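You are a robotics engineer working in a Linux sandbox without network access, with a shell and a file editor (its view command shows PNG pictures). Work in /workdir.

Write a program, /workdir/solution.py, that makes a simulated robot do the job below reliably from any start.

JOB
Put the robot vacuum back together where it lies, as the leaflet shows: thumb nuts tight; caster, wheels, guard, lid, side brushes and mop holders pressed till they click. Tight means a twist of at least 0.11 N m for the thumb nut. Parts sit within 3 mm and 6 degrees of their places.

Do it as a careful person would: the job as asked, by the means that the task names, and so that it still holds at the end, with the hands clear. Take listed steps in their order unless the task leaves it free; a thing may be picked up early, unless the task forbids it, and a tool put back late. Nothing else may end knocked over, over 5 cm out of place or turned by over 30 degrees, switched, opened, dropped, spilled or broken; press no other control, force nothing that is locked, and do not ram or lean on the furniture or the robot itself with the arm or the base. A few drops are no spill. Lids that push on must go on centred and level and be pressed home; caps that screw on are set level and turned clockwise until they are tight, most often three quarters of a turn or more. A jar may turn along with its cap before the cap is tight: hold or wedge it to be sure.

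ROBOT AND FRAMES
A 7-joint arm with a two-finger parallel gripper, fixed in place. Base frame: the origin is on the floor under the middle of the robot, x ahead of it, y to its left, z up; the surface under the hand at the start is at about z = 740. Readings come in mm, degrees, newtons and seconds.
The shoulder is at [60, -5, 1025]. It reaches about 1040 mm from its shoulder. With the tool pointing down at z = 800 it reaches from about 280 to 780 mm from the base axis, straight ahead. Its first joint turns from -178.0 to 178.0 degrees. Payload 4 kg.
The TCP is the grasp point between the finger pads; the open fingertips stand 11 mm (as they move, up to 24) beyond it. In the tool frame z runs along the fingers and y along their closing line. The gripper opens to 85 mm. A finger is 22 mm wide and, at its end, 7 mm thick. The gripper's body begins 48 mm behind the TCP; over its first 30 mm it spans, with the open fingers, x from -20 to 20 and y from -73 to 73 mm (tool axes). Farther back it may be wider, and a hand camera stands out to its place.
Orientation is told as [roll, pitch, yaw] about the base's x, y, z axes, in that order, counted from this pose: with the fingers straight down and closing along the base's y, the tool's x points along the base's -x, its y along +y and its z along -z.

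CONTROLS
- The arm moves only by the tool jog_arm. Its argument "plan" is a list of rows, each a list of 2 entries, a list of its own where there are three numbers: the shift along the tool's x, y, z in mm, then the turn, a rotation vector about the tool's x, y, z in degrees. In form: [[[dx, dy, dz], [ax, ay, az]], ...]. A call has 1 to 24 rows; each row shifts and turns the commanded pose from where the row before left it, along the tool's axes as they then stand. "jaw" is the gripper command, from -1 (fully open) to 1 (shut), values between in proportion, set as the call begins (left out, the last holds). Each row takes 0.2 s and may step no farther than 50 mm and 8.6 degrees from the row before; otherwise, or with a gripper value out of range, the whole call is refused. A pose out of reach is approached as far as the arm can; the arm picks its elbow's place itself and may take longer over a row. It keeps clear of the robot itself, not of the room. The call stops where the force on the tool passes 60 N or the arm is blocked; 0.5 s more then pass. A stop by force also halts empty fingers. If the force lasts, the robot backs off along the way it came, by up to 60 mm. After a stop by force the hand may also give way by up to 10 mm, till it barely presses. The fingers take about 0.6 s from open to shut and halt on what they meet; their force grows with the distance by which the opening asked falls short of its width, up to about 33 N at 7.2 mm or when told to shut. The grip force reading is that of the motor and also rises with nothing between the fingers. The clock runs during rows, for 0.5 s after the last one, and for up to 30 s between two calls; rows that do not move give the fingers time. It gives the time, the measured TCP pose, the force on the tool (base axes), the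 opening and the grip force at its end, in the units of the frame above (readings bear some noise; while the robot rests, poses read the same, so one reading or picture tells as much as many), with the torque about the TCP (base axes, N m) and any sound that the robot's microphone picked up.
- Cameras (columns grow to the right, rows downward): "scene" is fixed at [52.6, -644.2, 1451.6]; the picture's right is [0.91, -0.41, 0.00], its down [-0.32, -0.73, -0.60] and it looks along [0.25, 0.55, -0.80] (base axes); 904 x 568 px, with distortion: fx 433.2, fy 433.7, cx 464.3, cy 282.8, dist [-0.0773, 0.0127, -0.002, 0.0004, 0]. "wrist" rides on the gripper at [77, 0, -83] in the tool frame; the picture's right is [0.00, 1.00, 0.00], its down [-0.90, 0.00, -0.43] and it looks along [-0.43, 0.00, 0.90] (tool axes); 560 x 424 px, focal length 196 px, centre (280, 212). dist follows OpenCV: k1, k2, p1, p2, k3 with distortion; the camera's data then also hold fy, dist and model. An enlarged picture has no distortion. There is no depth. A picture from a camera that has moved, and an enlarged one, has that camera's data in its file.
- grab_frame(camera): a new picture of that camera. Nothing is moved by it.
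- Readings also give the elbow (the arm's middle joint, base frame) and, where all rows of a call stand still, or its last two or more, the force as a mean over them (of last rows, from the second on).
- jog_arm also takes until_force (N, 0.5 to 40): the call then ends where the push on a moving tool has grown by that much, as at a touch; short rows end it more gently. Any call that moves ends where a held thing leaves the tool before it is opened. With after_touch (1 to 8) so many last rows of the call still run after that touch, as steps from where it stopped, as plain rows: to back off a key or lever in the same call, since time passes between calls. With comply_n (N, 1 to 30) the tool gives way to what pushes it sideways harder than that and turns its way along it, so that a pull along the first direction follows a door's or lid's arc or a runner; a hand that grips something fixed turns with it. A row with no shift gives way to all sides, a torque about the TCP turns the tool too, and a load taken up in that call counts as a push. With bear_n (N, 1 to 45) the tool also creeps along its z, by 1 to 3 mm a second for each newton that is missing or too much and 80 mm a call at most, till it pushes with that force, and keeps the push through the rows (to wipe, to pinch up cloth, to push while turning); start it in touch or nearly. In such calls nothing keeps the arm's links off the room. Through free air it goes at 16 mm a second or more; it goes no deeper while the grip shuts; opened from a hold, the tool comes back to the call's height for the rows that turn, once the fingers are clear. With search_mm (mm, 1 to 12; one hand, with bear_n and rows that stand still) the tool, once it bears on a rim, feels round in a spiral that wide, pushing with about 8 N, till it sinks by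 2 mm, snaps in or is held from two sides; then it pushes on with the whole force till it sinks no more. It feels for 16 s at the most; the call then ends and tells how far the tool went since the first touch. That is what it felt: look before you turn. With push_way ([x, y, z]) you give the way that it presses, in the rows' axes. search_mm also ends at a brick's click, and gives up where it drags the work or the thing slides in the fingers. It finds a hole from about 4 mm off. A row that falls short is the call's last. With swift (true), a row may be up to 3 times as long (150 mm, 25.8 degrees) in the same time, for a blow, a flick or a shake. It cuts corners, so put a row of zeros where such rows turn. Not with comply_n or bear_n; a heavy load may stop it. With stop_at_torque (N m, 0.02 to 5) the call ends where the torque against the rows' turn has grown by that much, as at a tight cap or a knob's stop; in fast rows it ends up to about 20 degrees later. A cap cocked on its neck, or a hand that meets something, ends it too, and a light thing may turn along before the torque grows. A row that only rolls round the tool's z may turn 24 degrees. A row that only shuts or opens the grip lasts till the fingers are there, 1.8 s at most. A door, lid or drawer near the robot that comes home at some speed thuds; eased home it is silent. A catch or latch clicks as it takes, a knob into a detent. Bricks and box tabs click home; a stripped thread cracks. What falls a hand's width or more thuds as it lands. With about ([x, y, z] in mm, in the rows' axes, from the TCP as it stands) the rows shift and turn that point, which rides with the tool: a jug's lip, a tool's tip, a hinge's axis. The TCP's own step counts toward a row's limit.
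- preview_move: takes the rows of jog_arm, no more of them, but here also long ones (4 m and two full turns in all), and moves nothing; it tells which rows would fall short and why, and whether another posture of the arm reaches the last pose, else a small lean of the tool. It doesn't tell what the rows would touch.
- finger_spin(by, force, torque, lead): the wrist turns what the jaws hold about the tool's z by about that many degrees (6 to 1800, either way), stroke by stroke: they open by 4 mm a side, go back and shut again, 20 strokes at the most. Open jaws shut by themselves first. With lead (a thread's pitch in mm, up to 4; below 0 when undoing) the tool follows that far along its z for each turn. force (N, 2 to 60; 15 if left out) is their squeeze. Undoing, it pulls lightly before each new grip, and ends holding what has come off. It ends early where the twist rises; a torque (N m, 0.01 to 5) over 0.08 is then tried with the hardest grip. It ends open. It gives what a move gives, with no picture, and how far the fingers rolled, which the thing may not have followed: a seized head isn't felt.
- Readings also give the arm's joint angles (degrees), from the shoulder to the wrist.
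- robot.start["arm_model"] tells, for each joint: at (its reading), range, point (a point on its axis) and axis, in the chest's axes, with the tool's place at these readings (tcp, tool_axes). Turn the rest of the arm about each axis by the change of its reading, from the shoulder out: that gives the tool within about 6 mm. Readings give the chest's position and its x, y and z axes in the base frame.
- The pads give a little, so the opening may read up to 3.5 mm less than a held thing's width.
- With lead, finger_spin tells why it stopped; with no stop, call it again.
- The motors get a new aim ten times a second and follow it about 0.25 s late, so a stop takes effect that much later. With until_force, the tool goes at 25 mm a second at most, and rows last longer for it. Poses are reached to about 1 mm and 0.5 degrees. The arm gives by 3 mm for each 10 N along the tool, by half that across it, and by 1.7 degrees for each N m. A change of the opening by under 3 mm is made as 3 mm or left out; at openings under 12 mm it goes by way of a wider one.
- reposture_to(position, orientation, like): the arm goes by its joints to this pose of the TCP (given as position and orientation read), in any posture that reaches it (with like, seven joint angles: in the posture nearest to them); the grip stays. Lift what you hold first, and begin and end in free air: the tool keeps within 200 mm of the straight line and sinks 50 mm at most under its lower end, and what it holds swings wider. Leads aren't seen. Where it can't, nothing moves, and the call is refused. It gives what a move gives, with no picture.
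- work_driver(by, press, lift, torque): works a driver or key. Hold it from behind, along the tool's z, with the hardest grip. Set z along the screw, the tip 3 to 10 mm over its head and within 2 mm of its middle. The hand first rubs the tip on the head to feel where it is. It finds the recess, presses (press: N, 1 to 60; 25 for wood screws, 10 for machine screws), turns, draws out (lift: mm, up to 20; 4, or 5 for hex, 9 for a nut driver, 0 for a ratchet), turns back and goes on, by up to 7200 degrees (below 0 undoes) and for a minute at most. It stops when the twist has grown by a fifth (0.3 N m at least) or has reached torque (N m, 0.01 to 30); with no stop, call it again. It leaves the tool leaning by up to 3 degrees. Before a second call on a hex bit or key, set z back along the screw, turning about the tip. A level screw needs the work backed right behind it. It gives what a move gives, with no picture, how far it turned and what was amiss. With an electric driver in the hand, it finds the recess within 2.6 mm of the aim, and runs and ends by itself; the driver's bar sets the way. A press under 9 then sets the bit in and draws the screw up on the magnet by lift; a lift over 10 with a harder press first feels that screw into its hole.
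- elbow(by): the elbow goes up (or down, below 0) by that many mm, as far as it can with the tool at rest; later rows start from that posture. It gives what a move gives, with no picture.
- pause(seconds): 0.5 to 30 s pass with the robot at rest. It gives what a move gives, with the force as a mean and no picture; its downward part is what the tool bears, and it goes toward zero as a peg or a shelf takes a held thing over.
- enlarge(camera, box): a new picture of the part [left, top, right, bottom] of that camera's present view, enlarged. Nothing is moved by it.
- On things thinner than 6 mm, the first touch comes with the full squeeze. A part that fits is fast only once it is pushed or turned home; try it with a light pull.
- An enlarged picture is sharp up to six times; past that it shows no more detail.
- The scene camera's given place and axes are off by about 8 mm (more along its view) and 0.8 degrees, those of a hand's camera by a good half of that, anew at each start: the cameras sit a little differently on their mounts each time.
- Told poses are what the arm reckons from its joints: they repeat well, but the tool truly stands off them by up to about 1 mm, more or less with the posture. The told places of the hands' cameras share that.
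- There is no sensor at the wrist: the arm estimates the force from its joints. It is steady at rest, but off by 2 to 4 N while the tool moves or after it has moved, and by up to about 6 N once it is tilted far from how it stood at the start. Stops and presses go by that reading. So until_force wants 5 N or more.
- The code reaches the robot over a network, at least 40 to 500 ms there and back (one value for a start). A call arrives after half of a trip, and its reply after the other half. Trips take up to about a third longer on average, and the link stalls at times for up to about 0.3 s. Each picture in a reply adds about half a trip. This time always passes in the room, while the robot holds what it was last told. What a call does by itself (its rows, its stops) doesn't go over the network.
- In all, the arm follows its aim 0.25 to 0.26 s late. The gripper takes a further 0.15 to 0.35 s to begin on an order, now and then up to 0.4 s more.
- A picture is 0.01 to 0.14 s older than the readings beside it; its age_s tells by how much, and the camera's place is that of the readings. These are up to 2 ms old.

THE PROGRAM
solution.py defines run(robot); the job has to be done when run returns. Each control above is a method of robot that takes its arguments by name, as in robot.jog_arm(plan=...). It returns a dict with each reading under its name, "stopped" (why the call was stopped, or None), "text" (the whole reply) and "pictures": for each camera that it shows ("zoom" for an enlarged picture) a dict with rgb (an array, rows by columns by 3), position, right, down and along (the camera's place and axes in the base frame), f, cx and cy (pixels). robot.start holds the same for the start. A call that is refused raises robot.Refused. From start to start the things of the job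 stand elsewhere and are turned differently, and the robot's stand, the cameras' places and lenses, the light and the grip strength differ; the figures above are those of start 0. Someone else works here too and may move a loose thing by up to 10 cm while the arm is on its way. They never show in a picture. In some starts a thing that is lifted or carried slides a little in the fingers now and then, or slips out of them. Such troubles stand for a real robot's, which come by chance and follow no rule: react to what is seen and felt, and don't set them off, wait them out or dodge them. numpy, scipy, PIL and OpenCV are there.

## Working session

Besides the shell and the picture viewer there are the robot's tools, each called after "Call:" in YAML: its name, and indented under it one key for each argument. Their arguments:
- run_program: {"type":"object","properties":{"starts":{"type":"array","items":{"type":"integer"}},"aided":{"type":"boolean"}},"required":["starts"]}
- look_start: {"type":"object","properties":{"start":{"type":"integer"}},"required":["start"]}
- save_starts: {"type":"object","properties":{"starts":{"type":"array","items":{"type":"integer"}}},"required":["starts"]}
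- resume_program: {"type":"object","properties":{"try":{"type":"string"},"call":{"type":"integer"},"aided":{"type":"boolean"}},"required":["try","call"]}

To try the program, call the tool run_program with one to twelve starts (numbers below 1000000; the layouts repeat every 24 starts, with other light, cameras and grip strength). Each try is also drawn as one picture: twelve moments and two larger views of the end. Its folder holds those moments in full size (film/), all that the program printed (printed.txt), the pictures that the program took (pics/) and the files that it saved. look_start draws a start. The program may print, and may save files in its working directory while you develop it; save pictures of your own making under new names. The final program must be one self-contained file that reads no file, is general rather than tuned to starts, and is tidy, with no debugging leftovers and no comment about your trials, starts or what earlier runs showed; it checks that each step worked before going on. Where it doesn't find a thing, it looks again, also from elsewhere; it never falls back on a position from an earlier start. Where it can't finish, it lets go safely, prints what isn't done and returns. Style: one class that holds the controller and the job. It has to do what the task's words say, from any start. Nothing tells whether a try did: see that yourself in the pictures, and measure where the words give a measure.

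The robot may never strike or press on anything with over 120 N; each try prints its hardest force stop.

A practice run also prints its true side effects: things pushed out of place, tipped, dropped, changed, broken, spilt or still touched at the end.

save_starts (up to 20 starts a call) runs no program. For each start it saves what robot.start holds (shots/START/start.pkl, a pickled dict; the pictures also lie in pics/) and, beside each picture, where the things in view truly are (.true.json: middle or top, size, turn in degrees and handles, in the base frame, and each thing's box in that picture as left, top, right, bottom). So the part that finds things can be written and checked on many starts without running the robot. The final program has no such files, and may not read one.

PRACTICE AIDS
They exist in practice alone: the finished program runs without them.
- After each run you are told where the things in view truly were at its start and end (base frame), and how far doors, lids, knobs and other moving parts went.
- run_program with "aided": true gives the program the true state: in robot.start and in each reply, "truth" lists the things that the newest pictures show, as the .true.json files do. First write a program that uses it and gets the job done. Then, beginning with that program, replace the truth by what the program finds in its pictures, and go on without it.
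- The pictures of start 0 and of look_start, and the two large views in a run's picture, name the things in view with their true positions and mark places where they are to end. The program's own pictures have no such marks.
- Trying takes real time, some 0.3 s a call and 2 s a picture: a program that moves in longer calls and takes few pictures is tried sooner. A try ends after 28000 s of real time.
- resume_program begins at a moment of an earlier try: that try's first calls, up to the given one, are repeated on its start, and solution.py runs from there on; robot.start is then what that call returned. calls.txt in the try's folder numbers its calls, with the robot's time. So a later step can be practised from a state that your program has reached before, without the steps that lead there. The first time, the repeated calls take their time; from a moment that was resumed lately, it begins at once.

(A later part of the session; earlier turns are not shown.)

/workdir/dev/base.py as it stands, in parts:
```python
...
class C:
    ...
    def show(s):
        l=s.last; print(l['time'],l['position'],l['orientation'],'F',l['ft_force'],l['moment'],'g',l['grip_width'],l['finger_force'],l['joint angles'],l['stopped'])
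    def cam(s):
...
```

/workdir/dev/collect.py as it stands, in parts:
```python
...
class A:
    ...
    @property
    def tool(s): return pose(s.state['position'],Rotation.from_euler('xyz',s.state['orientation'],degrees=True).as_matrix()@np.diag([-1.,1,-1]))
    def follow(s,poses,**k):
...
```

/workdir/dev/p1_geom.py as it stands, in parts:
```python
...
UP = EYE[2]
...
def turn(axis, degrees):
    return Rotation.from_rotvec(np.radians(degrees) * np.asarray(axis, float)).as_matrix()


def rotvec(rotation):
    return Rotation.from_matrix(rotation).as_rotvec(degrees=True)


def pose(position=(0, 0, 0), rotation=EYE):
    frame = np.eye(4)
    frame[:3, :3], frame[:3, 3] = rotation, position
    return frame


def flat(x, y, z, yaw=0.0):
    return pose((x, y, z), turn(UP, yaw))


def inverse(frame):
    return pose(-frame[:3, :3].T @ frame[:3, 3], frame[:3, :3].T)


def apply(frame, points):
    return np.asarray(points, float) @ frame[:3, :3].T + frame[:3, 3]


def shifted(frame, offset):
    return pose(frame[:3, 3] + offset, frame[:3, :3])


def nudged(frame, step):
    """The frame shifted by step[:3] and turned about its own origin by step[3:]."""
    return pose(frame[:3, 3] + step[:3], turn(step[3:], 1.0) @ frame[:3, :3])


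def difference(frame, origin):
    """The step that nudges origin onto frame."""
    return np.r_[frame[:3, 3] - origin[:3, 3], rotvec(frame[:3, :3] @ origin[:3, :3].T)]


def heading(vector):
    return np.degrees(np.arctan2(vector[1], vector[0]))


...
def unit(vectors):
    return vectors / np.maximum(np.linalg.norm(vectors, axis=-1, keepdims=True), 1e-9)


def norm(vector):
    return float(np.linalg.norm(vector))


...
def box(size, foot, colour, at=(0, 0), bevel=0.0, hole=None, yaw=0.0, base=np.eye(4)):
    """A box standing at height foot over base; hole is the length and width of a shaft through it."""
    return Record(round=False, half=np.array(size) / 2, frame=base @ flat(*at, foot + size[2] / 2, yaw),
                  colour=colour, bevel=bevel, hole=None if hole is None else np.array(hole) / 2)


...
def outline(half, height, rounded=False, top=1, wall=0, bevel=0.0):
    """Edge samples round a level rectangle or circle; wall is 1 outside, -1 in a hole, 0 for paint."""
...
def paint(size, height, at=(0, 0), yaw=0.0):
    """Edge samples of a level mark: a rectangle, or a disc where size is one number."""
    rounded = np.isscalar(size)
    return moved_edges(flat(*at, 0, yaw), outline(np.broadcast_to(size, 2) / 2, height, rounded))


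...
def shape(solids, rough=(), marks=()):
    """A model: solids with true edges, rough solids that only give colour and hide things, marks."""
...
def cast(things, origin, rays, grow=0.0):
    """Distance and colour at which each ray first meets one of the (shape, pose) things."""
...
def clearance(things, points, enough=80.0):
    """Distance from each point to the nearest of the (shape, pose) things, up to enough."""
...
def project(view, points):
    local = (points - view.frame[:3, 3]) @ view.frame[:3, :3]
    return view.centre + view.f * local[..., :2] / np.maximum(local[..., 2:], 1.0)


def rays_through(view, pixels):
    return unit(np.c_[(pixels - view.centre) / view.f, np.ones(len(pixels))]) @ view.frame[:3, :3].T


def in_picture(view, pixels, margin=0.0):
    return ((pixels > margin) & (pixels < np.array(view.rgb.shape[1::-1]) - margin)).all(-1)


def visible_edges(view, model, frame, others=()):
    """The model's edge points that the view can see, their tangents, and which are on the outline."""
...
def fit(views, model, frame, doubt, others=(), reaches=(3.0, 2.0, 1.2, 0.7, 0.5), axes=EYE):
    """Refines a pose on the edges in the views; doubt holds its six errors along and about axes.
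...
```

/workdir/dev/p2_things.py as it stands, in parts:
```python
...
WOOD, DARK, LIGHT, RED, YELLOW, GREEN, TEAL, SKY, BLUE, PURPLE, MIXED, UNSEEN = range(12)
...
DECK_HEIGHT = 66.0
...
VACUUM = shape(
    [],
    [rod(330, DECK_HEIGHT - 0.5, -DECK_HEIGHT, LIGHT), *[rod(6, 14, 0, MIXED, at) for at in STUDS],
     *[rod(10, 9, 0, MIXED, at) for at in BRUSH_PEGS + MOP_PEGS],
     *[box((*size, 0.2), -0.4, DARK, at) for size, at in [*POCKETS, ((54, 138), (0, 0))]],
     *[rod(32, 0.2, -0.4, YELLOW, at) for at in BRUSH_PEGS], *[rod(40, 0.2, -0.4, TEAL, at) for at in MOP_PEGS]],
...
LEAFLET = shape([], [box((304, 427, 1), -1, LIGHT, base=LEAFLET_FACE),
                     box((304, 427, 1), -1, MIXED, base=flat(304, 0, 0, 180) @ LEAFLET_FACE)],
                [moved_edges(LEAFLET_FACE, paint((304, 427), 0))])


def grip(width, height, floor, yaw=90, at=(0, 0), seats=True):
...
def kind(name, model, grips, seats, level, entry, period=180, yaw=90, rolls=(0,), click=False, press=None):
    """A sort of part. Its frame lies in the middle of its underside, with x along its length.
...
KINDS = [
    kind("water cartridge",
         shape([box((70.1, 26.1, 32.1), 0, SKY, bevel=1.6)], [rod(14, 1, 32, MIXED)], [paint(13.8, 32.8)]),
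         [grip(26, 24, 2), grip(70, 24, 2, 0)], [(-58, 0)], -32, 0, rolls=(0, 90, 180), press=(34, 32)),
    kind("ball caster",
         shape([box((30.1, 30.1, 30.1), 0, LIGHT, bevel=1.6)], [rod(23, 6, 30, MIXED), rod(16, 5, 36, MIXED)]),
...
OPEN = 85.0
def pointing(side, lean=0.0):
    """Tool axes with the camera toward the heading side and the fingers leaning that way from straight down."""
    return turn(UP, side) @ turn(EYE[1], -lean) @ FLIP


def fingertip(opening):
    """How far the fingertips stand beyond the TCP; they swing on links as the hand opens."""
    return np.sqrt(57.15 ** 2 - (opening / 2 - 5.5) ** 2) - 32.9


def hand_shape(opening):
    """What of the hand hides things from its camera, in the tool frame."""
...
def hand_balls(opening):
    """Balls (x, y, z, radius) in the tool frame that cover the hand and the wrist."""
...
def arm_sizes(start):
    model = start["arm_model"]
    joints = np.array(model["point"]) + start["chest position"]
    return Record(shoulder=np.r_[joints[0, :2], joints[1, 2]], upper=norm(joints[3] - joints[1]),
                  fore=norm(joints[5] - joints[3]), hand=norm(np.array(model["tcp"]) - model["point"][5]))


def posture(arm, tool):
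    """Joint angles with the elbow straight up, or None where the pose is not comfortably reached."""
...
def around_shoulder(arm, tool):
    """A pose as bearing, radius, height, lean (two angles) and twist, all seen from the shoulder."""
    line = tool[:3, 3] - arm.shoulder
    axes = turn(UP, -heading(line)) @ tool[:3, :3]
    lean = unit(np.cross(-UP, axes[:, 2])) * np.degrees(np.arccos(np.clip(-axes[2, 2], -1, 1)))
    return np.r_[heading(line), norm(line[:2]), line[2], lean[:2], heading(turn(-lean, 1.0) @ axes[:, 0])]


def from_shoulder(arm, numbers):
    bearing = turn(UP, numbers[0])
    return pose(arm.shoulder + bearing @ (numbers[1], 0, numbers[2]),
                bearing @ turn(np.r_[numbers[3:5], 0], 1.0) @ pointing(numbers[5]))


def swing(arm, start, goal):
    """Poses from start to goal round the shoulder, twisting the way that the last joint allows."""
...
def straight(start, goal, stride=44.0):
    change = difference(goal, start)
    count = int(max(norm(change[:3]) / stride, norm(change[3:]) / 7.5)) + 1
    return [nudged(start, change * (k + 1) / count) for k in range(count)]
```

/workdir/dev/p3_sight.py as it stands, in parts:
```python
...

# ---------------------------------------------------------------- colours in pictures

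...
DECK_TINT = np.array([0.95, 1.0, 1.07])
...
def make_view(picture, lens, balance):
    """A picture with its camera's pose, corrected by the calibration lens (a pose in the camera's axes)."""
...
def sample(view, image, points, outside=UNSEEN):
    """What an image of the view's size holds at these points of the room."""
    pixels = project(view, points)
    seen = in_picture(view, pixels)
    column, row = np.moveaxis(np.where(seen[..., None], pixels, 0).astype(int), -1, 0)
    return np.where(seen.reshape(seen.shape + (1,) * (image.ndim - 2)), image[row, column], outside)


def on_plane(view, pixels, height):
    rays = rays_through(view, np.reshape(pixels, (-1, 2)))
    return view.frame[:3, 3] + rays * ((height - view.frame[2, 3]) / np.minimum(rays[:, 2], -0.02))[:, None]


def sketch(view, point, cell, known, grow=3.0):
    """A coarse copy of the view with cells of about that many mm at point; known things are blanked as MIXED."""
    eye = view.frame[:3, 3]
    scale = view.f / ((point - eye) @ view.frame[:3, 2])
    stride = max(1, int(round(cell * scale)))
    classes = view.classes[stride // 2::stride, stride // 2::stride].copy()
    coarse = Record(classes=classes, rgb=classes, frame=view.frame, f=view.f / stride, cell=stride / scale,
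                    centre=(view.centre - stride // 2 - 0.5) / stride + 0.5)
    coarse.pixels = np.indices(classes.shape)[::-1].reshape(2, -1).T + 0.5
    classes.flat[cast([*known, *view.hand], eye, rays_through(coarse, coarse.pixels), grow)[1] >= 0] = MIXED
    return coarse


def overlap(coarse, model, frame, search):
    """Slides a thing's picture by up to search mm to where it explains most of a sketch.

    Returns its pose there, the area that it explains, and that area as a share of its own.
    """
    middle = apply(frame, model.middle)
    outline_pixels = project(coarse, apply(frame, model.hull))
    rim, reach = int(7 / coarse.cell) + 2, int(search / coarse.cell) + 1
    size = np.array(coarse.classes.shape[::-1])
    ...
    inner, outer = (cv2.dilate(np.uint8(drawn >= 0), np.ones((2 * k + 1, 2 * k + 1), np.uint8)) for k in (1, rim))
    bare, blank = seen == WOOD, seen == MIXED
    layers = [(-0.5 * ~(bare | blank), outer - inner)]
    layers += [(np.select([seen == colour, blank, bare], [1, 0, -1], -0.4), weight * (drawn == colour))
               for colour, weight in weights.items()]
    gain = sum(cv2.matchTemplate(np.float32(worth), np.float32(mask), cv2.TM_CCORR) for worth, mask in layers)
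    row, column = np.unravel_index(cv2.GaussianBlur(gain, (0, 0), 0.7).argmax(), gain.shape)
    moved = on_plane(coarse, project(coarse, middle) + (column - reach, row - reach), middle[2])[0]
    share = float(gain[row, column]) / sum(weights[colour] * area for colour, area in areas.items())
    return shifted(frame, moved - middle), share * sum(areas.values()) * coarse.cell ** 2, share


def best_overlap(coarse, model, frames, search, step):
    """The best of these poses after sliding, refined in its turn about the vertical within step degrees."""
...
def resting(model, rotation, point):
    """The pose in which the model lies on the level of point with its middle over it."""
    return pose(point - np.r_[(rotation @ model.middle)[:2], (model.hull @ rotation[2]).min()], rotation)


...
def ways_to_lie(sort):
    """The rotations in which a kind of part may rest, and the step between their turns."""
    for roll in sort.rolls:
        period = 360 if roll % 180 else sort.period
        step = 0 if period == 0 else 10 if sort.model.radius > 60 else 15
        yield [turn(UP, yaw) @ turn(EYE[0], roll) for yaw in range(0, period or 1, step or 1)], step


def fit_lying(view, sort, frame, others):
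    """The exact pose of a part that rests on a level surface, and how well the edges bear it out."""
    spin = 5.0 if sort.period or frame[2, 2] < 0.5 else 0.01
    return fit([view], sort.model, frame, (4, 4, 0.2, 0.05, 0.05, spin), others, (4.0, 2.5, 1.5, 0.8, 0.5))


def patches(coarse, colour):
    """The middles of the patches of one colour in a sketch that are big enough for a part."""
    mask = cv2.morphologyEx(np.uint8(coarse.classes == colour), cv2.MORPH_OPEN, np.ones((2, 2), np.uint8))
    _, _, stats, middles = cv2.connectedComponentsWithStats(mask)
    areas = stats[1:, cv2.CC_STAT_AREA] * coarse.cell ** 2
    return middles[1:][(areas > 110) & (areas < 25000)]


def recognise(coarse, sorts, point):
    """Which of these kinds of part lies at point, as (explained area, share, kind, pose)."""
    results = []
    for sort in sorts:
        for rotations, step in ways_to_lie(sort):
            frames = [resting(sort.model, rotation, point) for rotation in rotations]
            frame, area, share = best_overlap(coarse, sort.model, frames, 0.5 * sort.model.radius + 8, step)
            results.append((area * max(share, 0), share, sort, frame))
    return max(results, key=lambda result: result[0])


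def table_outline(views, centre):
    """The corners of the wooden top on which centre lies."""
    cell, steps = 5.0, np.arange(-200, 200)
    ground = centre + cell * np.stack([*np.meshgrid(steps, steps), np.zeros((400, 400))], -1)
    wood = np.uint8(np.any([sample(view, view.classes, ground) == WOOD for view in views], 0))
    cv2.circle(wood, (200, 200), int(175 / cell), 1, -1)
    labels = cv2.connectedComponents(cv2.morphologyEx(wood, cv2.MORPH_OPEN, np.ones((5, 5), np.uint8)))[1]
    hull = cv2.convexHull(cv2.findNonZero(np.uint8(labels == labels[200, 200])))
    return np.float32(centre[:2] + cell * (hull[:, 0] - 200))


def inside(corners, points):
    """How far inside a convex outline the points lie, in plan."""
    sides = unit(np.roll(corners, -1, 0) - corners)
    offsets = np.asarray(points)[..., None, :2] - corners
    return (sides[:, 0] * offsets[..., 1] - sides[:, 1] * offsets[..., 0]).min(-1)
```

View /tmp/m.png

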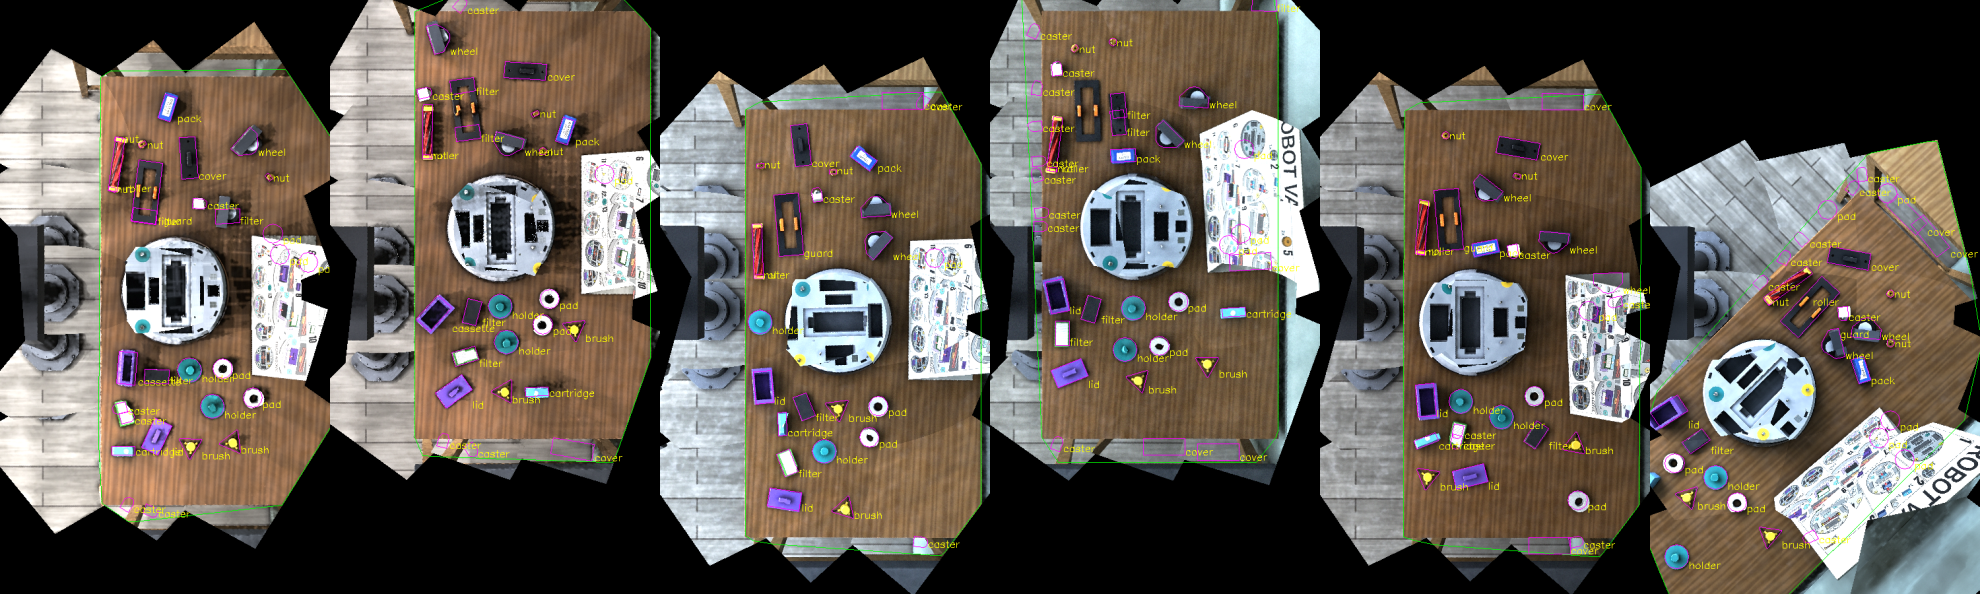

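```bash
cd /workdir; python3 - <<'E'
s=open('/workdir/dev/p3_sight.py').read()
old=s[s.index('def sketch('):s.index('def overlap(')]
new='''def sketch(view, point, cell, known=()):
    """A coarse copy of the view with cells of about that many mm at point; known things are blanked as MIXED.

    Its mask cut holds what the hand hides and the picture's border.
    """
    eye = view.frame[:3, 3]
    scale = view.f / ((point - eye) @ view.frame[:3, 2])
    stride = max(1, int(round(cell * scale)))
    classes = view.classes[stride // 2::stride, stride // 2::stride].copy()
    coarse = Record(classes=classes, rgb=classes, frame=view.frame, f=view.f / stride, cell=stride / scale,
                    centre=(view.centre - stride // 2 - 0.5) / stride + 0.5)
    coarse.pixels = np.indices(classes.shape)[::-1].reshape(2, -1).T + 0.5
    coarse.rays = rays_through(coarse, coarse.pixels)
    coarse.cut = blank_out(coarse, view.hand) | ~in_picture(coarse, coarse.pixels, 1).reshape(classes.shape)
    blank_out(coarse, known)
    return coarse


def blank_out(coarse, things):
    hidden = (cast(things, coarse.frame[:3, 3], coarse.rays, 3.0)[1] >= 0).reshape(coarse.classes.shape)
    coarse.classes[hidden] = MIXED
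    return hidden


'''
s=s.replace(old,new)
s=s.replace('''    share = float(gain[row, column]) / sum(weights[colour] * area for colour, area in areas.items())
    return shifted(frame, moved - middle), share * sum(areas.values()) * coarse.cell ** 2, share
''','''    shown = max(1 - blank[row:row + rows, column:column + columns][drawn >= 0].mean(), 0.6)
    share = float(gain[row, column] / sum(weights[colour] * area for colour, area in areas.items()) / shown)
    return shifted(frame, moved - middle), share * shown * sum(areas.values()) * coarse.cell ** 2, share
''')
old=s[s.index('def patches('):s.index('def inside(')]
new='''def patches(coarse, colour):
    """The middles of the patches of one colour that are big enough for a part and not cut off."""
    square = np.ones((3, 3), np.uint8)
    filled = cv2.morphologyEx(np.uint8(~np.isin(coarse.classes, (WOOD, MIXED))), cv2.MORPH_OPEN, square)
    regions = cv2.connectedComponents(filled)[1]
    whole = ~np.isin(regions, [0, *np.unique(regions[cv2.dilate(np.uint8(coarse.cut), square) > 0])])
    mask = np.uint8(whole & (coarse.classes == colour))
    mask = cv2.morphologyEx(mask, cv2.MORPH_OPEN if colour == DARK else cv2.MORPH_CLOSE, square)
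    _, _, stats, middles = cv2.connectedComponentsWithStats(mask)
    areas = stats[1:, cv2.CC_STAT_AREA] * coarse.cell ** 2
    return [middles[k + 1] + 0.5 for k in np.argsort(-areas) if 150 < areas[k] < 25000]


def recognise(view, coarse, colour, point, others):
    """The part of that main colour which lies at point, or None."""
    best = None
    for sort in (sort for sort in KINDS if sort.colour == colour):
        for rotations, step in ways_to_lie(sort):
            frames = [resting(sort.model, rotation, point) for rotation in rotations]
            frame, area, share = best_overlap(coarse, sort.model, frames, 0.5 * sort.model.radius + 8, step)
            if share > 0.45:
                frame, support = fit_lying(view, sort, frame, others)
                merit = np.sqrt(area) * share * (support + 0.1) * (1 if frame[2, 2] > 0.5 else 0.85)
                if support > 0.35 and (best is None or merit > best.merit):
                    best = Record(kind=sort, frame=frame, merit=merit, trust=share + support)
    return best


def table_outline(views, centre):
    """The corners of the wooden top on which centre lies."""
    cell, steps = 5.0, np.arange(-220, 220)
    ground = centre + cell * np.stack([*np.meshgrid(steps, steps), np.zeros((440, 440))], -1)
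    wood = np.uint8(np.any([sample(view, view.classes, ground) == WOOD for view in views], 0))
    cv2.circle(wood, (220, 220), int(180 / cell), 1, -1)
    wood = cv2.morphologyEx(wood, cv2.MORPH_OPEN, cv2.getStructuringElement(cv2.MORPH_ELLIPSE, (11, 11)))
    labels = cv2.connectedComponents(wood)[1]
    corners = cv2.boxPoints(cv2.minAreaRect(cv2.findNonZero(np.uint8(labels == labels[220, 220]))))
    return centre[:2] + cell * (corners - 220)


'''
s=s.replace(old,new)
open('/workdir/dev/p3_sight.py','w').write(s)
E
cat > dev/p4_plan.py <<'E'
from p3_sight import *  #DEV


# ---------------------------------------------------------------- grasps

PAD_INSET = 6.0
SLACK = 12.0


def grasps_of(sort):
    """The tool poses, in a part's frame, that take it by one of its grips.

    tilt is the fingers' lean about their closing line. skew is a twist that the part loses as they close.
    """
    found = []
    for hold in sort.grips:
        for yaw in range(0, 360, 15) if hold.yaw is None else (hold.yaw, hold.yaw + 180):
            for tilt in range(-135, 136, 15):
                axes = pointing(yaw - 90, tilt)
                sine, cosine = np.sin(np.radians(tilt)), np.cos(np.radians(tilt))
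                corner = -np.sign(sine) * min(5.0, 10 * abs(sine), 10 * abs(cosine))
                drop = PAD_INSET * cosine + (11 - abs(corner)) * abs(sine)
                point = np.r_[hold.point[:2], max(hold.point[2], hold.floor + drop)]
                local = pose(point - axes @ (corner, 0, fingertip(hold.width) - PAD_INSET), axes)
                found += [Record(local=local, width=hold.width, tilt=tilt, skew=skew,
                                 opening=min(OPEN, hold.width + SLACK + 1.1 * abs(skew)),
                                 seats=hold.seats and skew == 0 and abs(tilt) <= (0 if sort.name == "thumb nut" else 15),
                                 cost=0.02 * hold.width + abs(skew) + 3 * (not hold.seats))
                          for skew in ((0,) if hold.yaw is None or hold.width > 62 else (0, 12, -12, 24, -24))]
    return found


def taking(grasp, frame):
    """The tool pose at which a grasp closes on a part."""
    tool = frame @ grasp.local
    pad = apply(tool, (0, 0, fingertip(grasp.width) - PAD_INSET))
    return flat(*pad, grasp.skew) @ pose(-pad) @ tool


def backed(tool, distance):
    return shifted(tool, -distance * tool[:3, 2])


def lean_of(tool):
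    return np.degrees(np.arccos(np.clip(-tool[2, 2], -1, 1)))


def strain(arm, tool):
    """How awkward it is to work at a tool pose; infinite where it or the pose over it is out of reach."""
    if lean_of(tool) > 76 or abs(tool[2, 1]) > 0.2:
        return np.inf
    joints = posture(arm, tool)
    if joints is None or posture(arm, shifted(tool, 45 * UP)) is None:
        return np.inf
    return 0.3 * lean_of(tool) + 0.02 * abs(joints[6]) + 0.03 * abs(joints[4]) + 6 * max(-tool[2, 0], 0)


def hand_gap(things, floor, tools, opening):
    """The least distance between the hand, at any of these poses, and the things or the level floor."""
    balls = hand_balls(opening)
    points, radii = np.vstack([apply(tool, balls[:, :3]) for tool in tools]), np.tile(balls[:, 3], len(tools))
    near_tips = radii < 10
    return min((clearance(things, points) - radii).min(), (points[:, 2] - radii - floor + 6 * near_tips).min())


def seat_poses(sort, vacuum, place):
    """All poses in which a part sits at this place of the vacuum."""
    step = sort.period or 15
    return [vacuum @ flat(*place, sort.level, sort.yaw + yaw) for yaw in range(0, 360, step)]
E
cat > dev/p5_job.py <<'E'
from p4_plan import *  #DEV
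from trace import trace  #DEV


# ---------------------------------------------------------------- the job

class Assembler:
    """Drives the arm, keeps track of what lies where, and does the leaflet's steps one by one."""

    def __init__(self, robot):
        self.robot, self.state = robot, robot.start
        self.arm = arm_sizes(robot.start)
        self.aim = self.tool
        self.lens, self.balance = np.eye(4), 1 / DECK_TINT
        self.mount = inverse(self.tool) @ make_view(robot.start["pictures"]["wrist"], self.lens, self.balance).told
        self.table = 740.0
        self.vacuum = self.outline = self.held = None
        self.fixtures, self.loose, self.seated, self.sounds = [], [], [], []
        self.grasps = {sort.name: grasps_of(sort) for sort in KINDS}

    # ------------------------------------------------------------ state

    @property
    def tool(self):
        told = Rotation.from_euler("xyz", self.state["orientation"], degrees=True).as_matrix()
        return pose(self.state["position"], told @ np.diag([-1.0, 1.0, -1.0]))

    @property
    def opening(self):
        return float(np.clip(self.state["grip_width"], 0, OPEN))

    def fitted(self):
        return [(part.kind.model, self.vacuum @ part.seat) for part in self.seated]

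    def things(self, but=None):
        """All that is known to stand in the room, as (shape, pose)."""
        if self.vacuum is None:
            return []
        return [(VACUUM, self.vacuum), *self.fixtures, *self.fitted(),
                *[(part.kind.model, part.frame) for part in self.loose if part is not but]]

    # ------------------------------------------------------------ moving

    def take_in(self, reply):
        self.state = reply
        trace("reply", self)  #DEV
        if reply["stopped"] or norm(difference(self.tool, self.aim)) > 4:
            self.aim = self.tool

    def send(self, poses, opening=None, **options):
        """Runs through the tool poses; returns whether nothing stopped the arm."""
        if opening is not None:
            options["jaw"] = float(np.clip(1 - 2 * opening / OPEN, -1, 1))
        for first in range(0, len(poses), 24):
            rows = []
            for goal in poses[first:first + 24]:
                step, self.aim = inverse(self.aim) @ goal, goal
                rows.append([step[:3, 3].round(4).tolist(), rotvec(step[:3, :3]).round(4).tolist()])
            self.take_in(self.robot.jog_arm(plan=rows, **options))
            if self.state["stopped"]:
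                return False
        return True

    def line(self, goal, stride=44.0, **options):
        return self.send(straight(self.aim, goal, stride), **options)

    def settle(self, goal, within=0.4):
        """Corrects the arm's aim until the measured pose is close to the goal."""
        for _ in range(5):
            error = difference(goal, self.tool)
            if norm(error[:2]) < within and abs(error[2]) < 2 * within and norm(error[3:]) < within:
                break
            target = nudged(self.aim, error)
            self.send([*straight(self.aim, target), target])

    def set_fingers(self, opening):
        self.send([self.aim] * 4, opening)

    def gap_along(self, tools):
        """The least distance of the hand and what it holds from anything known."""
        things = self.things()
        gap = hand_gap(things, self.table, tools, self.opening)
        if self.held:
            points = np.vstack([apply(tool @ self.held.local, self.held.kind.model.hull) for tool in tools])
            gap = min(gap, clearance(things, points).min(), points[:, 2].min() - self.table)
        return gap

    def raised(self, tool, height, radius):
        """The pose lifted to that height over the table and drawn in to that radius, or as the reach demands."""
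        numbers = around_shoulder(self.arm, tool)
        numbers[1] = min(numbers[1], radius)
        numbers[2] = max(numbers[2], self.table + height - self.arm.shoulder[2])
        for inward in (0, 15, -15, 30, -30, 60, 100):
            trial = from_shoulder(self.arm, numbers - inward * np.eye(6)[1])
            if posture(self.arm, trial) is not None:
                return trial
        return from_shoulder(self.arm, numbers)

    def travel(self, goal, opening=None):
        """Goes to a pose in free air, on the lowest way round the shoulder that clears everything."""
        best = None
        for height, radius in ((130, 1e3), (170, 1e3), (170, 600), (230, 1e3), (230, 500), (340, 500)):
            first, last = self.raised(self.aim, height, radius), self.raised(goal, height, radius)
            middle = swing(self.arm, first, last)
            merit = min(self.gap_along([first, *middle]), 18) - 9 * any(posture(self.arm, tool) is None for tool in middle)
            if best is None or merit > best[0]:
                best = merit, [*straight(self.aim, first), *middle, *straight(last, goal), goal]
            if merit >= 18:
                break
        if not self.send(best[1], opening):
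            raise RuntimeError("the arm was stopped on its way")

    def unwind(self, goal):
        """Goes to a pose in free air by the joints, into the posture with the elbow up."""
        angles = Rotation.from_matrix(goal[:3, :3] @ np.diag([-1.0, 1.0, -1.0])).as_euler("xyz", degrees=True)
        reply = self.robot.reposture_to(position=goal[:3, 3].tolist(), orientation=angles.tolist(),
                                        like=posture(self.arm, goal).tolist())
        self.aim = goal
        self.take_in(reply)

    # ------------------------------------------------------------ looking

    def picture(self, point=None, size=None):
        """A wrist picture that shows about size mm round point, or all that the camera sees."""
        whole = self.robot.start["pictures"]["wrist"]
        half = np.array(np.shape(whole["rgb"])[1::-1]) / 2
        centre, zoom = half, 1.0
        if point is not None:
            local = apply(inverse(self.tool @ self.mount @ self.lens), point)
            zoom = np.clip(2 * half[1] * local[2] / (whole["f"] * size), 1, 6)
            centre = np.clip(half + whole["f"] * local[:2] / local[2], half / zoom, 2 * half - half / zoom)
        edges = np.r_[centre - half / zoom, centre + half / zoom].round().astype(int).tolist()
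        view = make_view(self.robot.enlarge(camera="wrist", box=edges)["pictures"]["zoom"], self.lens, self.balance)
        view.tool = view.told @ inverse(self.mount)
        view.hand = [(hand_shape(self.opening), view.tool)]
        return view

    def viewpoint(self, point, distance, twist=0.0, slant=0.0):
        """A free pose in which the camera sees point from that far, as steeply as slant asks or the reach allows."""
        bearing = heading(point - self.arm.shoulder)
        for more in (0, 10, -10, 20, -20, 30, 40, 50, 60):
            for farther in (0, 60, 120, 240):
                lean = turn(turn(UP, bearing)[:, 1], -slant - more)
                axes = lean @ pointing(bearing + twist, 10.5)
                tool = pose(point + (distance + farther) * lean[:, 2] - axes @ self.mount[:3, 3], axes)
                if (posture(self.arm, tool) is not None and tool[2, 3] > self.table + 120
                        and hand_gap(self.things(), self.table, [tool], OPEN) > 25):
                    return tool
        raise RuntimeError("there is no place to look from")

    def look_at(self, point, distance, size, twist=0.0, slant=0.0):
        self.travel(self.viewpoint(point, distance, twist, slant), OPEN)
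        return self.picture(point, size)

    def lookout(self, bearing, lean):
        """A pose high over everything that stands on the table."""
        return from_shoulder(self.arm, np.r_[bearing, 380 + 4 * lean, 110, 0, -lean, 0])

    def find_vacuum(self):
        for bearing in (0, -45, 45, -90, 90):
            self.unwind(self.lookout(bearing, 10))
            view = self.picture()
            seeds = [self.arm.shoulder + turn(UP, bearing) @ (430, side, 0) for side in (-300, 0, 300)]
            frames = [flat(*seed[:2], self.table + DECK_HEIGHT, yaw) for seed in seeds for yaw in range(0, 360, 15)]
            frame, _, share = best_overlap(sketch(view, frames[24][:3, 3], 5), VACUUM, frames, 180, 15)
            if share > 0.45:
                view = self.look_at(frame[:3, 3], 380, 400)
                frame, _, share = best_overlap(sketch(view, frame[:3, 3], 3), VACUUM, [frame], 80, 10)
                trace("note", "vacuum", share)  #DEV
                if share > 0.5:
                    return frame, view
        raise RuntimeError("the vacuum is not to be seen")

    def calibrate(self):
        """Finds the vacuum, and learns from it the camera's tint and its true place on the hand."""
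        frame, view = self.find_vacuum()
        plain = [(x, y, 0) for x in (-55, 55) for y in (-100, -75, 75, 100)]
        tint = np.median(sample(view, view.smooth, apply(frame, plain)), axis=0)
        self.balance = tint.mean() / tint * DECK_TINT
        views = [view] + [self.look_at(frame[:3, 3], 290, 340, twist, slant)
                          for twist, slant in ((100, -10), (60, 25), (0, 32), (-60, 25), (-100, -10))]
        self.lens, self.vacuum, miss = calibrate(views, frame)
        trace("note", "lens", difference(self.lens, np.eye(4)), self.vacuum[:3, 3], miss)  #DEV
        if miss > 0.5:
            raise RuntimeError("the pictures of the vacuum do not agree")
        self.table = self.vacuum[2, 3] - DECK_HEIGHT

    def map_room(self):
        """Finds the table's edges, the leaflet and the wall behind it."""
        bearing = heading(self.vacuum[:3, 3] - self.arm.shoulder)
        views = []
        for side, lean in ((-55, 5), (-45, 40), (0, 40), (0, 5), (45, 40), (55, 5)):
            self.travel(self.lookout(bearing + side, lean))
            views.append(self.picture())
        self.outline = table_outline(views, np.r_[self.vacuum[:2, 3], self.table])
        frames = [flat(*self.vacuum[:2, 3], self.table, bearing + side) @ flat(260, 0, 0, yaw - side)
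                  for side in (-40, 0, 40) for yaw in range(-48, 49, 12)]
        coarse = sketch(views[2], frames[13][:3, 3], 9, self.things())
        frame = best_overlap(coarse, LEAFLET, frames, 170, 12)[0]
        frame, _, share = best_overlap(coarse, LEAFLET, [frame], 80, 12)
        frame, support = fit(views[1:5], LEAFLET, frame, (20, 20, 0.1, 0.01, 0.01, 5), self.things(), (25, 15, 8, 4, 2))
        trace("note", "leaflet", frame[:3, 3], heading(frame[:3, 0]), share, support, self.outline.ravel())  #DEV
        if share > 0.3:
            self.fixtures.append((LEAFLET, frame))
        sides = [(start + end) / 2 for start, end in zip(self.outline, np.roll(self.outline, 1, 0))]
        outward = unit(np.array(sides) - self.outline.mean(0))
        back = (outward @ frame[:2, 0]).argmax()
        self.fixtures.append((WALL, flat(*sides[back], self.table, heading(outward[back]))))

    def notice(self, view):
        """Brings the list of loose parts up to date with a picture of the table."""
        centre = on_plane(view, np.array(view.rgb.shape[1::-1]) / 2, self.table)[0]
        for part in list(self.loose):
            model = part.kind.model
            if in_picture(view, project(view, apply(part.frame, model.hull))).mean() > 0.9:
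                others = self.things(part)
                frame, area, share = overlap(sketch(view, part.frame[:3, 3], 2, others), model, part.frame, 8)
                frame, support = fit_lying(view, part.kind, frame, others)
                if share > 0.45 and support > 0.35:
                    part.frame, part.trust = frame, share + support
                elif not hidden(view, model, part.frame, others):
                    trace("note", "forget", part.kind.name, share, support)  #DEV
                    self.loose.remove(part)
        coarse = sketch(view, centre, 2, self.things())
        coarse.classes.flat[inside(self.outline, on_plane(coarse, coarse.pixels, self.table)) < 4] = MIXED
        for colour in (SKY, BLUE, GREEN, RED, PURPLE, TEAL, YELLOW, DARK, LIGHT):
            for middle in patches(coarse, colour):
                point = on_plane(coarse, middle, self.table + 10)[0]
                if clearance(self.things(), point[None])[0] > 5:
                    part = recognise(view, coarse, colour, point - 10 * UP, self.things())
                    if part:
                        self.loose.append(part)
                        blank_out(coarse, [(part.kind.model, part.frame)])
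        trace("view", self, view)  #DEV

    def survey(self, twist=0.0):
        """Looks over the whole table, piece by piece."""
        corner, sides = self.outline[0], sorted(self.outline[[1, 3]] - self.outline[0], key=norm)
        counts = [int(np.ceil(norm(side) / 280)) for side in sides]
        for row in range(counts[1]):
            for column in range(counts[0])[::-1 if row % 2 else 1]:
                point = corner + sides[0] * (column + 0.5) / counts[0] + sides[1] * (row + 0.5) / counts[1]
                self.notice(self.look_at(np.r_[point, self.table], 420, 470, twist))
E
cat > dev/trace.py <<'E'
import numpy as np, pickle, cv2
from p4_plan import *
from PIL import Image
np.set_printoptions(suppress=True,precision=2,linewidth=200)
LOG=open('log.txt','a'); N=[0]; CALLS=[0]
def fmt(a):
    if isinstance(a,(float,np.floating)): return '%.2f'%a
    if isinstance(a,np.ndarray): return '['+' '.join('%.2f'%x for x in a.ravel())+']'
    return str(a)
def log(*a): print(*map(fmt,a),file=LOG,flush=True)
def overlay(view,things,others=()):
    im=np.ascontiguousarray(view.rgb).copy()
    for m,f in things:
        if not len(m.edges): continue
        p,_,rim=visible_edges(view,m,f,[*view.hand,*[t for t in things if t[1] is not f]])
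        for q,r in zip(project(view,p)-.5,rim): cv2.circle(im,(int(round(q[0]*16)),int(round(q[1]*16))),10,(255,0,255) if r else (0,255,0),-1,cv2.LINE_AA,4)
    return im
def trace(what,*a):
    if what=='note': log('##',*a)
    elif what=='reply':
        s=a[0]; r=s.state
        log('   t%.0f'%r['time'],np.array(r['position']),'lean %.0f'%lean_of(s.tool),'F',np.array(r['ft_force']),'w',r['grip_width'],r['finger_force'],'j3 %.0f j7 %.0f'%(r['joint angles'][2],r['joint angles'][6]),
            'err %.1f'%norm(difference(s.tool,s.aim)),(r['stopped'] or '')[:150],{k:v for k,v in r.items() if k not in ('stopped','text','time','position','orientation','ft_force','moment','grip_width','finger_force','joint angles','elbow','chest position','chest axes','pictures','truth')} or '')
    elif what=='view':
        s,view=a[:2]; N[0]+=1; things=s.things()
        if s.held: things.append((s.held.kind.model,view.tool@s.held.local))
        im=overlay(view,things); Image.fromarray(im).save('v%03d.jpg'%N[0],quality=90); log('   view',N[0])
E
python3 - <<'E'
s=open('/workdir/dev/p2_things.py').read()
s=s.replace('''paint((304, 427), 0))])
''','''paint((304, 427), 0))])
WALL = shape([], [box((100, 3000, 1200), 0, MIXED, (50, 0))])
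''')
open('/workdir/dev/p2_things.py','w').write(s)
s=open('/workdir/dev/p3_sight.py').read()
s=s.replace('def patches(','''def hidden(view, model, frame, others):
    """Whether the hand or other things hide much of a part."""
    eye = view.frame[:3, 3]
    lines = apply(frame, 0.7 * model.hull + 0.3 * model.middle) - eye
    return np.mean(cast([*others, *view.hand], eye, unit(lines), 3.0)[0] < np.linalg.norm(lines, axis=1)) > 0.25


def patches(''')
open('/workdir/dev/p3_sight.py','w').write(s)
E
mv dev/trace.py dev/tracer.py; sed -i 's/from trace import/from tracer import/' dev/p5_job.py
cat > solution.py <<'E'
import sys,time,pickle; sys.path.insert(0,'/workdir/dev')
from p5_job import *
def run(robot):
    t=time.process_time(); a=Assembler(robot); a.calibrate(); a.map_room(); t1=time.process_time(); a.survey()
    pickle.dump({k:getattr(a,k) for k in ('lens','balance','vacuum','table','outline','fixtures','loose','arm','mount')},open('world.pkl','wb'))
    import collections; c=collections.Counter(p.kind.name for p in a.loose)
    print('cpu',round(t1-t),round(time.process_time()-t1),'wrong counts',{k.name:c[k.name] for k in KINDS if c[k.name]!=len(k.seats)})
E
cd /tmp && python3 -c "
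import sys; sys.path.insert(0,'/workdir/dev')
from p5_job import *"
```

```text
(no output)
```

Call:
run_program:
  starts: [0,4,17,21]
  aided: true

```text
start 0: the program crashed; ended at 67 s after 36 calls; force stops 0; side effects: none; picture: runs/010_start0/film.png
truly, at the start (base frame, mm): robot vacuum middle [430.0, -80.0, 780.0], turned -90.0 degrees; battery pack middle [507.0, 142.0, 755.0], turned -31.0 degrees; battery cover middle [446.0, 338.0, 747.0], turned -84.0 degrees; brush roller middle [266.0, 226.0, 754.0], turned -103.0 degrees; water cartridge middle [392.0, -608.0, 756.0], turned -56.0 degrees; dust cassette middle [296.0, -310.0, 760.0], turned -91.0 degrees; foam filter middle [389.0, -320.0, 746.0], turned 67.0 degrees; pleated filter middle [333.0, -450.0, 747.0], turned -5.0 degrees; mop pad middle [626.0, -300.0, 747.0], turned -157.0 degrees; mop pad middle [585.0, -442.0, 747.0], turned 56.0 degrees; thumb nut middle [229.0, 49.0, 746.0], turned -86.0 degrees; thumb nut middle [524.0, 286.0, 746.0], turned 52.0 degrees; ball caster middle [355.0, 393.0, 755.0], turned -130.0 degrees; drive wheel middle [697.0, 163.0, 758.0], turned 22.0 degrees; drive wheel middle [584.0, 274.0, 758.0], turned 0.0 degrees; roller guard middle [353.0, 226.0, 748.0], turned -89.0 degrees
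truly, at the end (base frame, mm): robot vacuum middle [430.0, -80.0, 780.0], turned -90.0 degrees; battery pack middle [507.0, 142.0, 755.0], turned -31.0 degrees; battery cover middle [446.0, 338.0, 747.0], turned -84.0 degrees; brush roller middle [266.0, 226.0, 754.0], turned -103.0 degrees; water cartridge middle [392.0, -608.0, 756.0], turned -56.0 degrees; dust cassette middle [296.0, -310.0, 760.0], turned -91.0 degrees; foam filter middle [389.0, -320.0, 746.0], turned 67.0 degrees; pleated filter middle [333.0, -450.0, 747.0], turned -5.0 degrees; mop pad middle [626.0, -300.0, 747.0], turned -157.0 degrees; mop pad middle [585.0, -442.0, 747.0], turned 56.0 degrees; thumb nut middle [229.0, 49.0, 746.0], turned -86.0 degrees; thumb nut middle [524.0, 286.0, 746.0], turned 52.0 degrees; ball caster middle [355.0, 393.0, 755.0], turned -130.0 degrees; drive wheel middle [697.0, 163.0, 758.0], turned 22.0 degrees; drive wheel middle [584.0, 274.0, 758.0], turned 0.0 degrees; roller guard middle [353.0, 226.0, 748.0], turned -89.0 degrees
Traceback (most recent call last):
  File "solution.py", line 4, in run
    t=time.process_time(); a=Assembler(robot); a.calibrate(); a.map_room(); t1=time.process_time(); a.survey()
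                                                                                                    ~~~~~~~~^^
  File "/workdir/dev/p5_job.py", line 243, in survey
    self.notice(self.look_at(np.r_[point, self.table], 420, 470, twist))
    ~~~~~~~~~~~^^^^^^^^^^^^^^^^^^^^^^^^^^^^^^^^^^^^^^^^^^^^^^^^^^^^^^^^^
  File "/workdir/dev/p5_job.py", line 223, in notice
    self.loose.remove(part)
    ~~~~~~~~~~~~~~~~~^^^^^^
ValueError: The truth value of an array with more than one element is ambiguous. Use a.any() or a.all()

start 4: the program crashed; ended at 157 s after 82 calls; force stops 0; side effects: none; picture: runs/010_start4/film.png
truly, at the start (base frame, mm): robot vacuum middle [567.0, 210.0, 780.0], turned -89.0 degrees; battery pack middle [763.0, 503.0, 755.0], turned -108.0 degrees; battery cover middle [642.0, 686.0, 747.0], turned 176.0 degrees; brush roller middle [346.0, 502.0, 754.0], turned -90.0 degrees; water cartridge middle [678.0, -287.0, 756.0], turned 2.0 degrees; dust cassette middle [366.0, -50.0, 760.0], turned 48.0 degrees; foam filter middle [481.0, -45.0, 746.0], turned -103.0 degrees; pleated filter middle [461.0, -179.0, 747.0], turned -163.0 degrees; mop pad middle [717.0, -5.0, 747.0], turned -92.0 degrees; mop pad middle [696.0, -83.0, 747.0], turned -89.0 degrees; thumb nut middle [696.0, 443.0, 746.0], turned 27.0 degrees; thumb nut middle [672.0, 557.0, 746.0], turned -68.0 degrees; ball caster middle [337.0, 620.0, 755.0], turned 15.0 degrees; drive wheel middle [588.0, 460.0, 758.0], turned -105.0 degrees; drive wheel middle [383.0, 787.0, 758.0], turned 16.0 degrees; roller guard middle [461.0, 570.0, 748.0], turned -82.0 degrees
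truly, at the end (base frame, mm): robot vacuum middle [567.0, 210.0, 780.0], turned -89.0 degrees; battery pack middle [763.0, 503.0, 755.0], turned -108.0 degrees; battery cover middle [642.0, 686.0, 747.0], turned 176.0 degrees; brush roller middle [346.0, 502.0, 754.0], turned -90.0 degrees; water cartridge middle [678.0, -287.0, 756.0], turned 2.0 degrees; dust cassette middle [366.0, -50.0, 760.0], turned 48.0 degrees; foam filter middle [481.0, -45.0, 746.0], turned -103.0 degrees; pleated filter middle [461.0, -179.0, 747.0], turned -163.0 degrees; mop pad middle [717.0, -5.0, 747.0], turned -92.0 degrees; mop pad middle [696.0, -83.0, 747.0], turned -89.0 degrees; thumb nut middle [696.0, 443.0, 746.0], turned 27.0 degrees; thumb nut middle [672.0, 557.0, 746.0], turned -68.0 degrees; ball caster middle [337.0, 620.0, 755.0], turned 15.0 degrees; drive wheel middle [588.0, 460.0, 758.0], turned -105.0 degrees; drive wheel middle [383.0, 787.0, 758.0], turned 16.0 degrees; roller guard middle [461.0, 570.0, 748.0], turned -82.0 degrees
Traceback (most recent call last):
  File "solution.py", line 4, in run
    t=time.process_time(); a=Assembler(robot); a.calibrate(); a.map_room(); t1=time.process_time(); a.survey()
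                                                                                                    ~~~~~~~~^^
  File "/workdir/dev/p5_job.py", line 243, in survey
    self.notice(self.look_at(np.r_[point, self.table], 420, 470, twist))
                ~~~~~~~~~~~~^^^^^^^^^^^^^^^^^^^^^^^^^^^^^^^^^^^^^^^^^^^
  File "/workdir/dev/p5_job.py", line 152, in look_at
    self.travel(self.viewpoint(point, distance, twist, slant), OPEN)
                ~~~~~~~~~~~~~~^^^^^^^^^^^^^^^^^^^^^^^^^^^^^^^
  File "/workdir/dev/p5_job.py", line 149, in viewpoint
    raise RuntimeError("there is no place to look from")
RuntimeError: there is no place to look from

start 17: the program crashed; ended at 35 s after 16 calls; force stops 0; side effects: none; picture: runs/010_start17/film.png
truly, at the start (base frame, mm): robot vacuum middle [514.0, -75.0, 780.0], turned -90.0 degrees; battery pack middle [553.0, 151.0, 755.0], turned 12.0 degrees; battery cover middle [651.0, 453.0, 747.0], turned 170.0 degrees; brush roller middle [360.0, 213.0, 754.0], turned -94.0 degrees; water cartridge middle [375.0, -436.0, 756.0], turned 22.0 degrees; dust cassette middle [375.0, -316.0, 760.0], turned -85.0 degrees; foam filter middle [708.0, -417.0, 746.0], turned -124.0 degrees; pleated filter middle [470.0, -413.0, 747.0], turned -103.0 degrees; mop pad middle [702.0, -298.0, 747.0], turned -67.0 degrees; mop pad middle [834.0, -614.0, 747.0], turned -97.0 degrees; thumb nut middle [434.0, 489.0, 746.0], turned -64.0 degrees; thumb nut middle [648.0, 370.0, 746.0], turned 165.0 degrees; ball caster middle [636.0, 140.0, 755.0], turned -81.0 degrees; drive wheel middle [759.0, 167.0, 758.0], turned -95.0 degrees; drive wheel middle [551.0, 323.0, 758.0], turned -127.0 degrees; roller guard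 middle [441.0, 235.0, 748.0], turned -85.0 degrees
truly, at the end (base frame, mm): robot vacuum middle [514.0, -75.0, 780.0], turned -90.0 degrees; battery pack middle [553.0, 151.0, 755.0], turned 12.0 degrees; battery cover middle [651.0, 453.0, 747.0], turned 170.0 degrees; brush roller middle [360.0, 213.0, 754.0], turned -94.0 degrees; water cartridge middle [375.0, -436.0, 756.0], turned 22.0 degrees; dust cassette middle [375.0, -316.0, 760.0], turned -85.0 degrees; foam filter middle [708.0, -417.0, 746.0], turned -124.0 degrees; pleated filter middle [470.0, -413.0, 747.0], turned -103.0 degrees; mop pad middle [702.0, -298.0, 747.0], turned -67.0 degrees; mop pad middle [834.0, -614.0, 747.0], turned -97.0 degrees; thumb nut middle [434.0, 489.0, 746.0], turned -64.0 degrees; thumb nut middle [648.0, 370.0, 746.0], turned 165.0 degrees; ball caster middle [636.0, 140.0, 755.0], turned -81.0 degrees; drive wheel middle [759.0, 167.0, 758.0], turned -95.0 degrees; drive wheel middle [551.0, 323.0, 758.0], turned -127.0 degrees; roller guard middle [441.0, 235.0, 748.0], turned -85.0 degrees
Traceback (most recent call last):
  File "solution.py", line 4, in run
    t=time.process_time(); a=Assembler(robot); a.calibrate(); a.map_room(); t1=time.process_time(); a.survey()
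                                                              ~~~~~~~~~~^^
  File "/workdir/dev/p5_job.py", line 193, in map_room
    self.travel(self.lookout(bearing + side, lean))
    ~~~~~~~~~~~^^^^^^^^^^^^^^^^^^^^^^^^^^^^^^^^^^^^
  File "/workdir/dev/p5_job.py", line 110, in travel
    if not self.send(best[1], opening):
           ~~~~~~~~~^^^^^^^^^^^^^^^^^^
  File "/workdir/dev/p5_job.py", line 59, in send
    self.take_in(self.robot.jog_arm(plan=rows, **options))
                 ~~~~~~~~~~~~~~~~~~^^^^^^^^^^^^^^^^^^^^^^
Refused: row 1 steps farther than a row can; nothing moved

start 21: the program crashed; ended at 73 s after 36 calls; force stops 0; side effects: none; picture: runs/010_start21/film.png
truly, at the start (base frame, mm): robot vacuum middle [389.0, -290.0, 780.0], turned -135.0 degrees; battery pack middle [690.0, -223.0, 755.0], turned -72.0 degrees; battery cover middle [653.0, 118.0, 747.0], turned 169.0 degrees; brush roller middle [468.0, 34.0, 754.0], turned -144.0 degrees; water cartridge middle [52.0, -568.0, 756.0], turned -127.0 degrees; dust cassette middle [109.0, -351.0, 760.0], turned -147.0 degrees; foam filter middle [190.0, -440.0, 746.0], turned -144.0 degrees; pleated filter middle [-23.0, -657.0, 747.0], turned 74.0 degrees; mop pad middle [125.0, -505.0, 747.0], turned 61.0 degrees; mop pad middle [314.0, -623.0, 747.0], turned 179.0 degrees; thumb nut middle [779.0, -140.0, 746.0], turned -138.0 degrees; thumb nut middle [779.0, 9.0, 746.0], turned 156.0 degrees; ball caster middle [637.0, -50.0, 755.0], turned -86.0 degrees; drive wheel middle [601.0, -145.0, 758.0], turned -166.0 degrees; drive wheel middle [707.0, -95.0, 758.0], turned 84.0 degrees; roller guard middle [536.0, -31.0, 748.0], turned -132.0 degrees
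truly, at the end (base frame, mm): robot vacuum middle [389.0, -290.0, 780.0], turned -135.0 degrees; battery pack middle [690.0, -223.0, 755.0], turned -72.0 degrees; battery cover middle [653.0, 118.0, 747.0], turned 169.0 degrees; brush roller middle [468.0, 34.0, 754.0], turned -144.0 degrees; water cartridge middle [52.0, -568.0, 756.0], turned -127.0 degrees; dust cassette middle [109.0, -351.0, 760.0], turned -147.0 degrees; foam filter middle [190.0, -440.0, 746.0], turned -144.0 degrees; pleated filter middle [-23.0, -657.0, 747.0], turned 74.0 degrees; mop pad middle [125.0, -505.0, 747.0], turned 61.0 degrees; mop pad middle [314.0, -623.0, 747.0], turned 179.0 degrees; thumb nut middle [779.0, -140.0, 746.0], turned -138.0 degrees; thumb nut middle [779.0, 9.0, 746.0], turned 156.0 degrees; ball caster middle [637.0, -50.0, 755.0], turned -86.0 degrees; drive wheel middle [601.0, -145.0, 758.0], turned -166.0 degrees; drive wheel middle [707.0, -95.0, 758.0], turned 84.0 degrees; roller guard middle [536.0, -31.0, 748.0], turned -132.0 degrees
Traceback (most recent call last):
  File "solution.py", line 4, in run
    t=time.process_time(); a=Assembler(robot); a.calibrate(); a.map_room(); t1=time.process_time(); a.survey()
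                                                                                                    ~~~~~~~~^^
  File "/workdir/dev/p5_job.py", line 243, in survey
    self.notice(self.look_at(np.r_[point, self.table], 420, 470, twist))
    ~~~~~~~~~~~^^^^^^^^^^^^^^^^^^^^^^^^^^^^^^^^^^^^^^^^^^^^^^^^^^^^^^^^^
  File "/workdir/dev/p5_job.py", line 223, in notice
    self.loose.remove(part)
    ~~~~~~~~~~~~~~~~~^^^^^^
ValueError: The truth value of an array with more than one element is ambiguous. Use a.any() or a.all()
```

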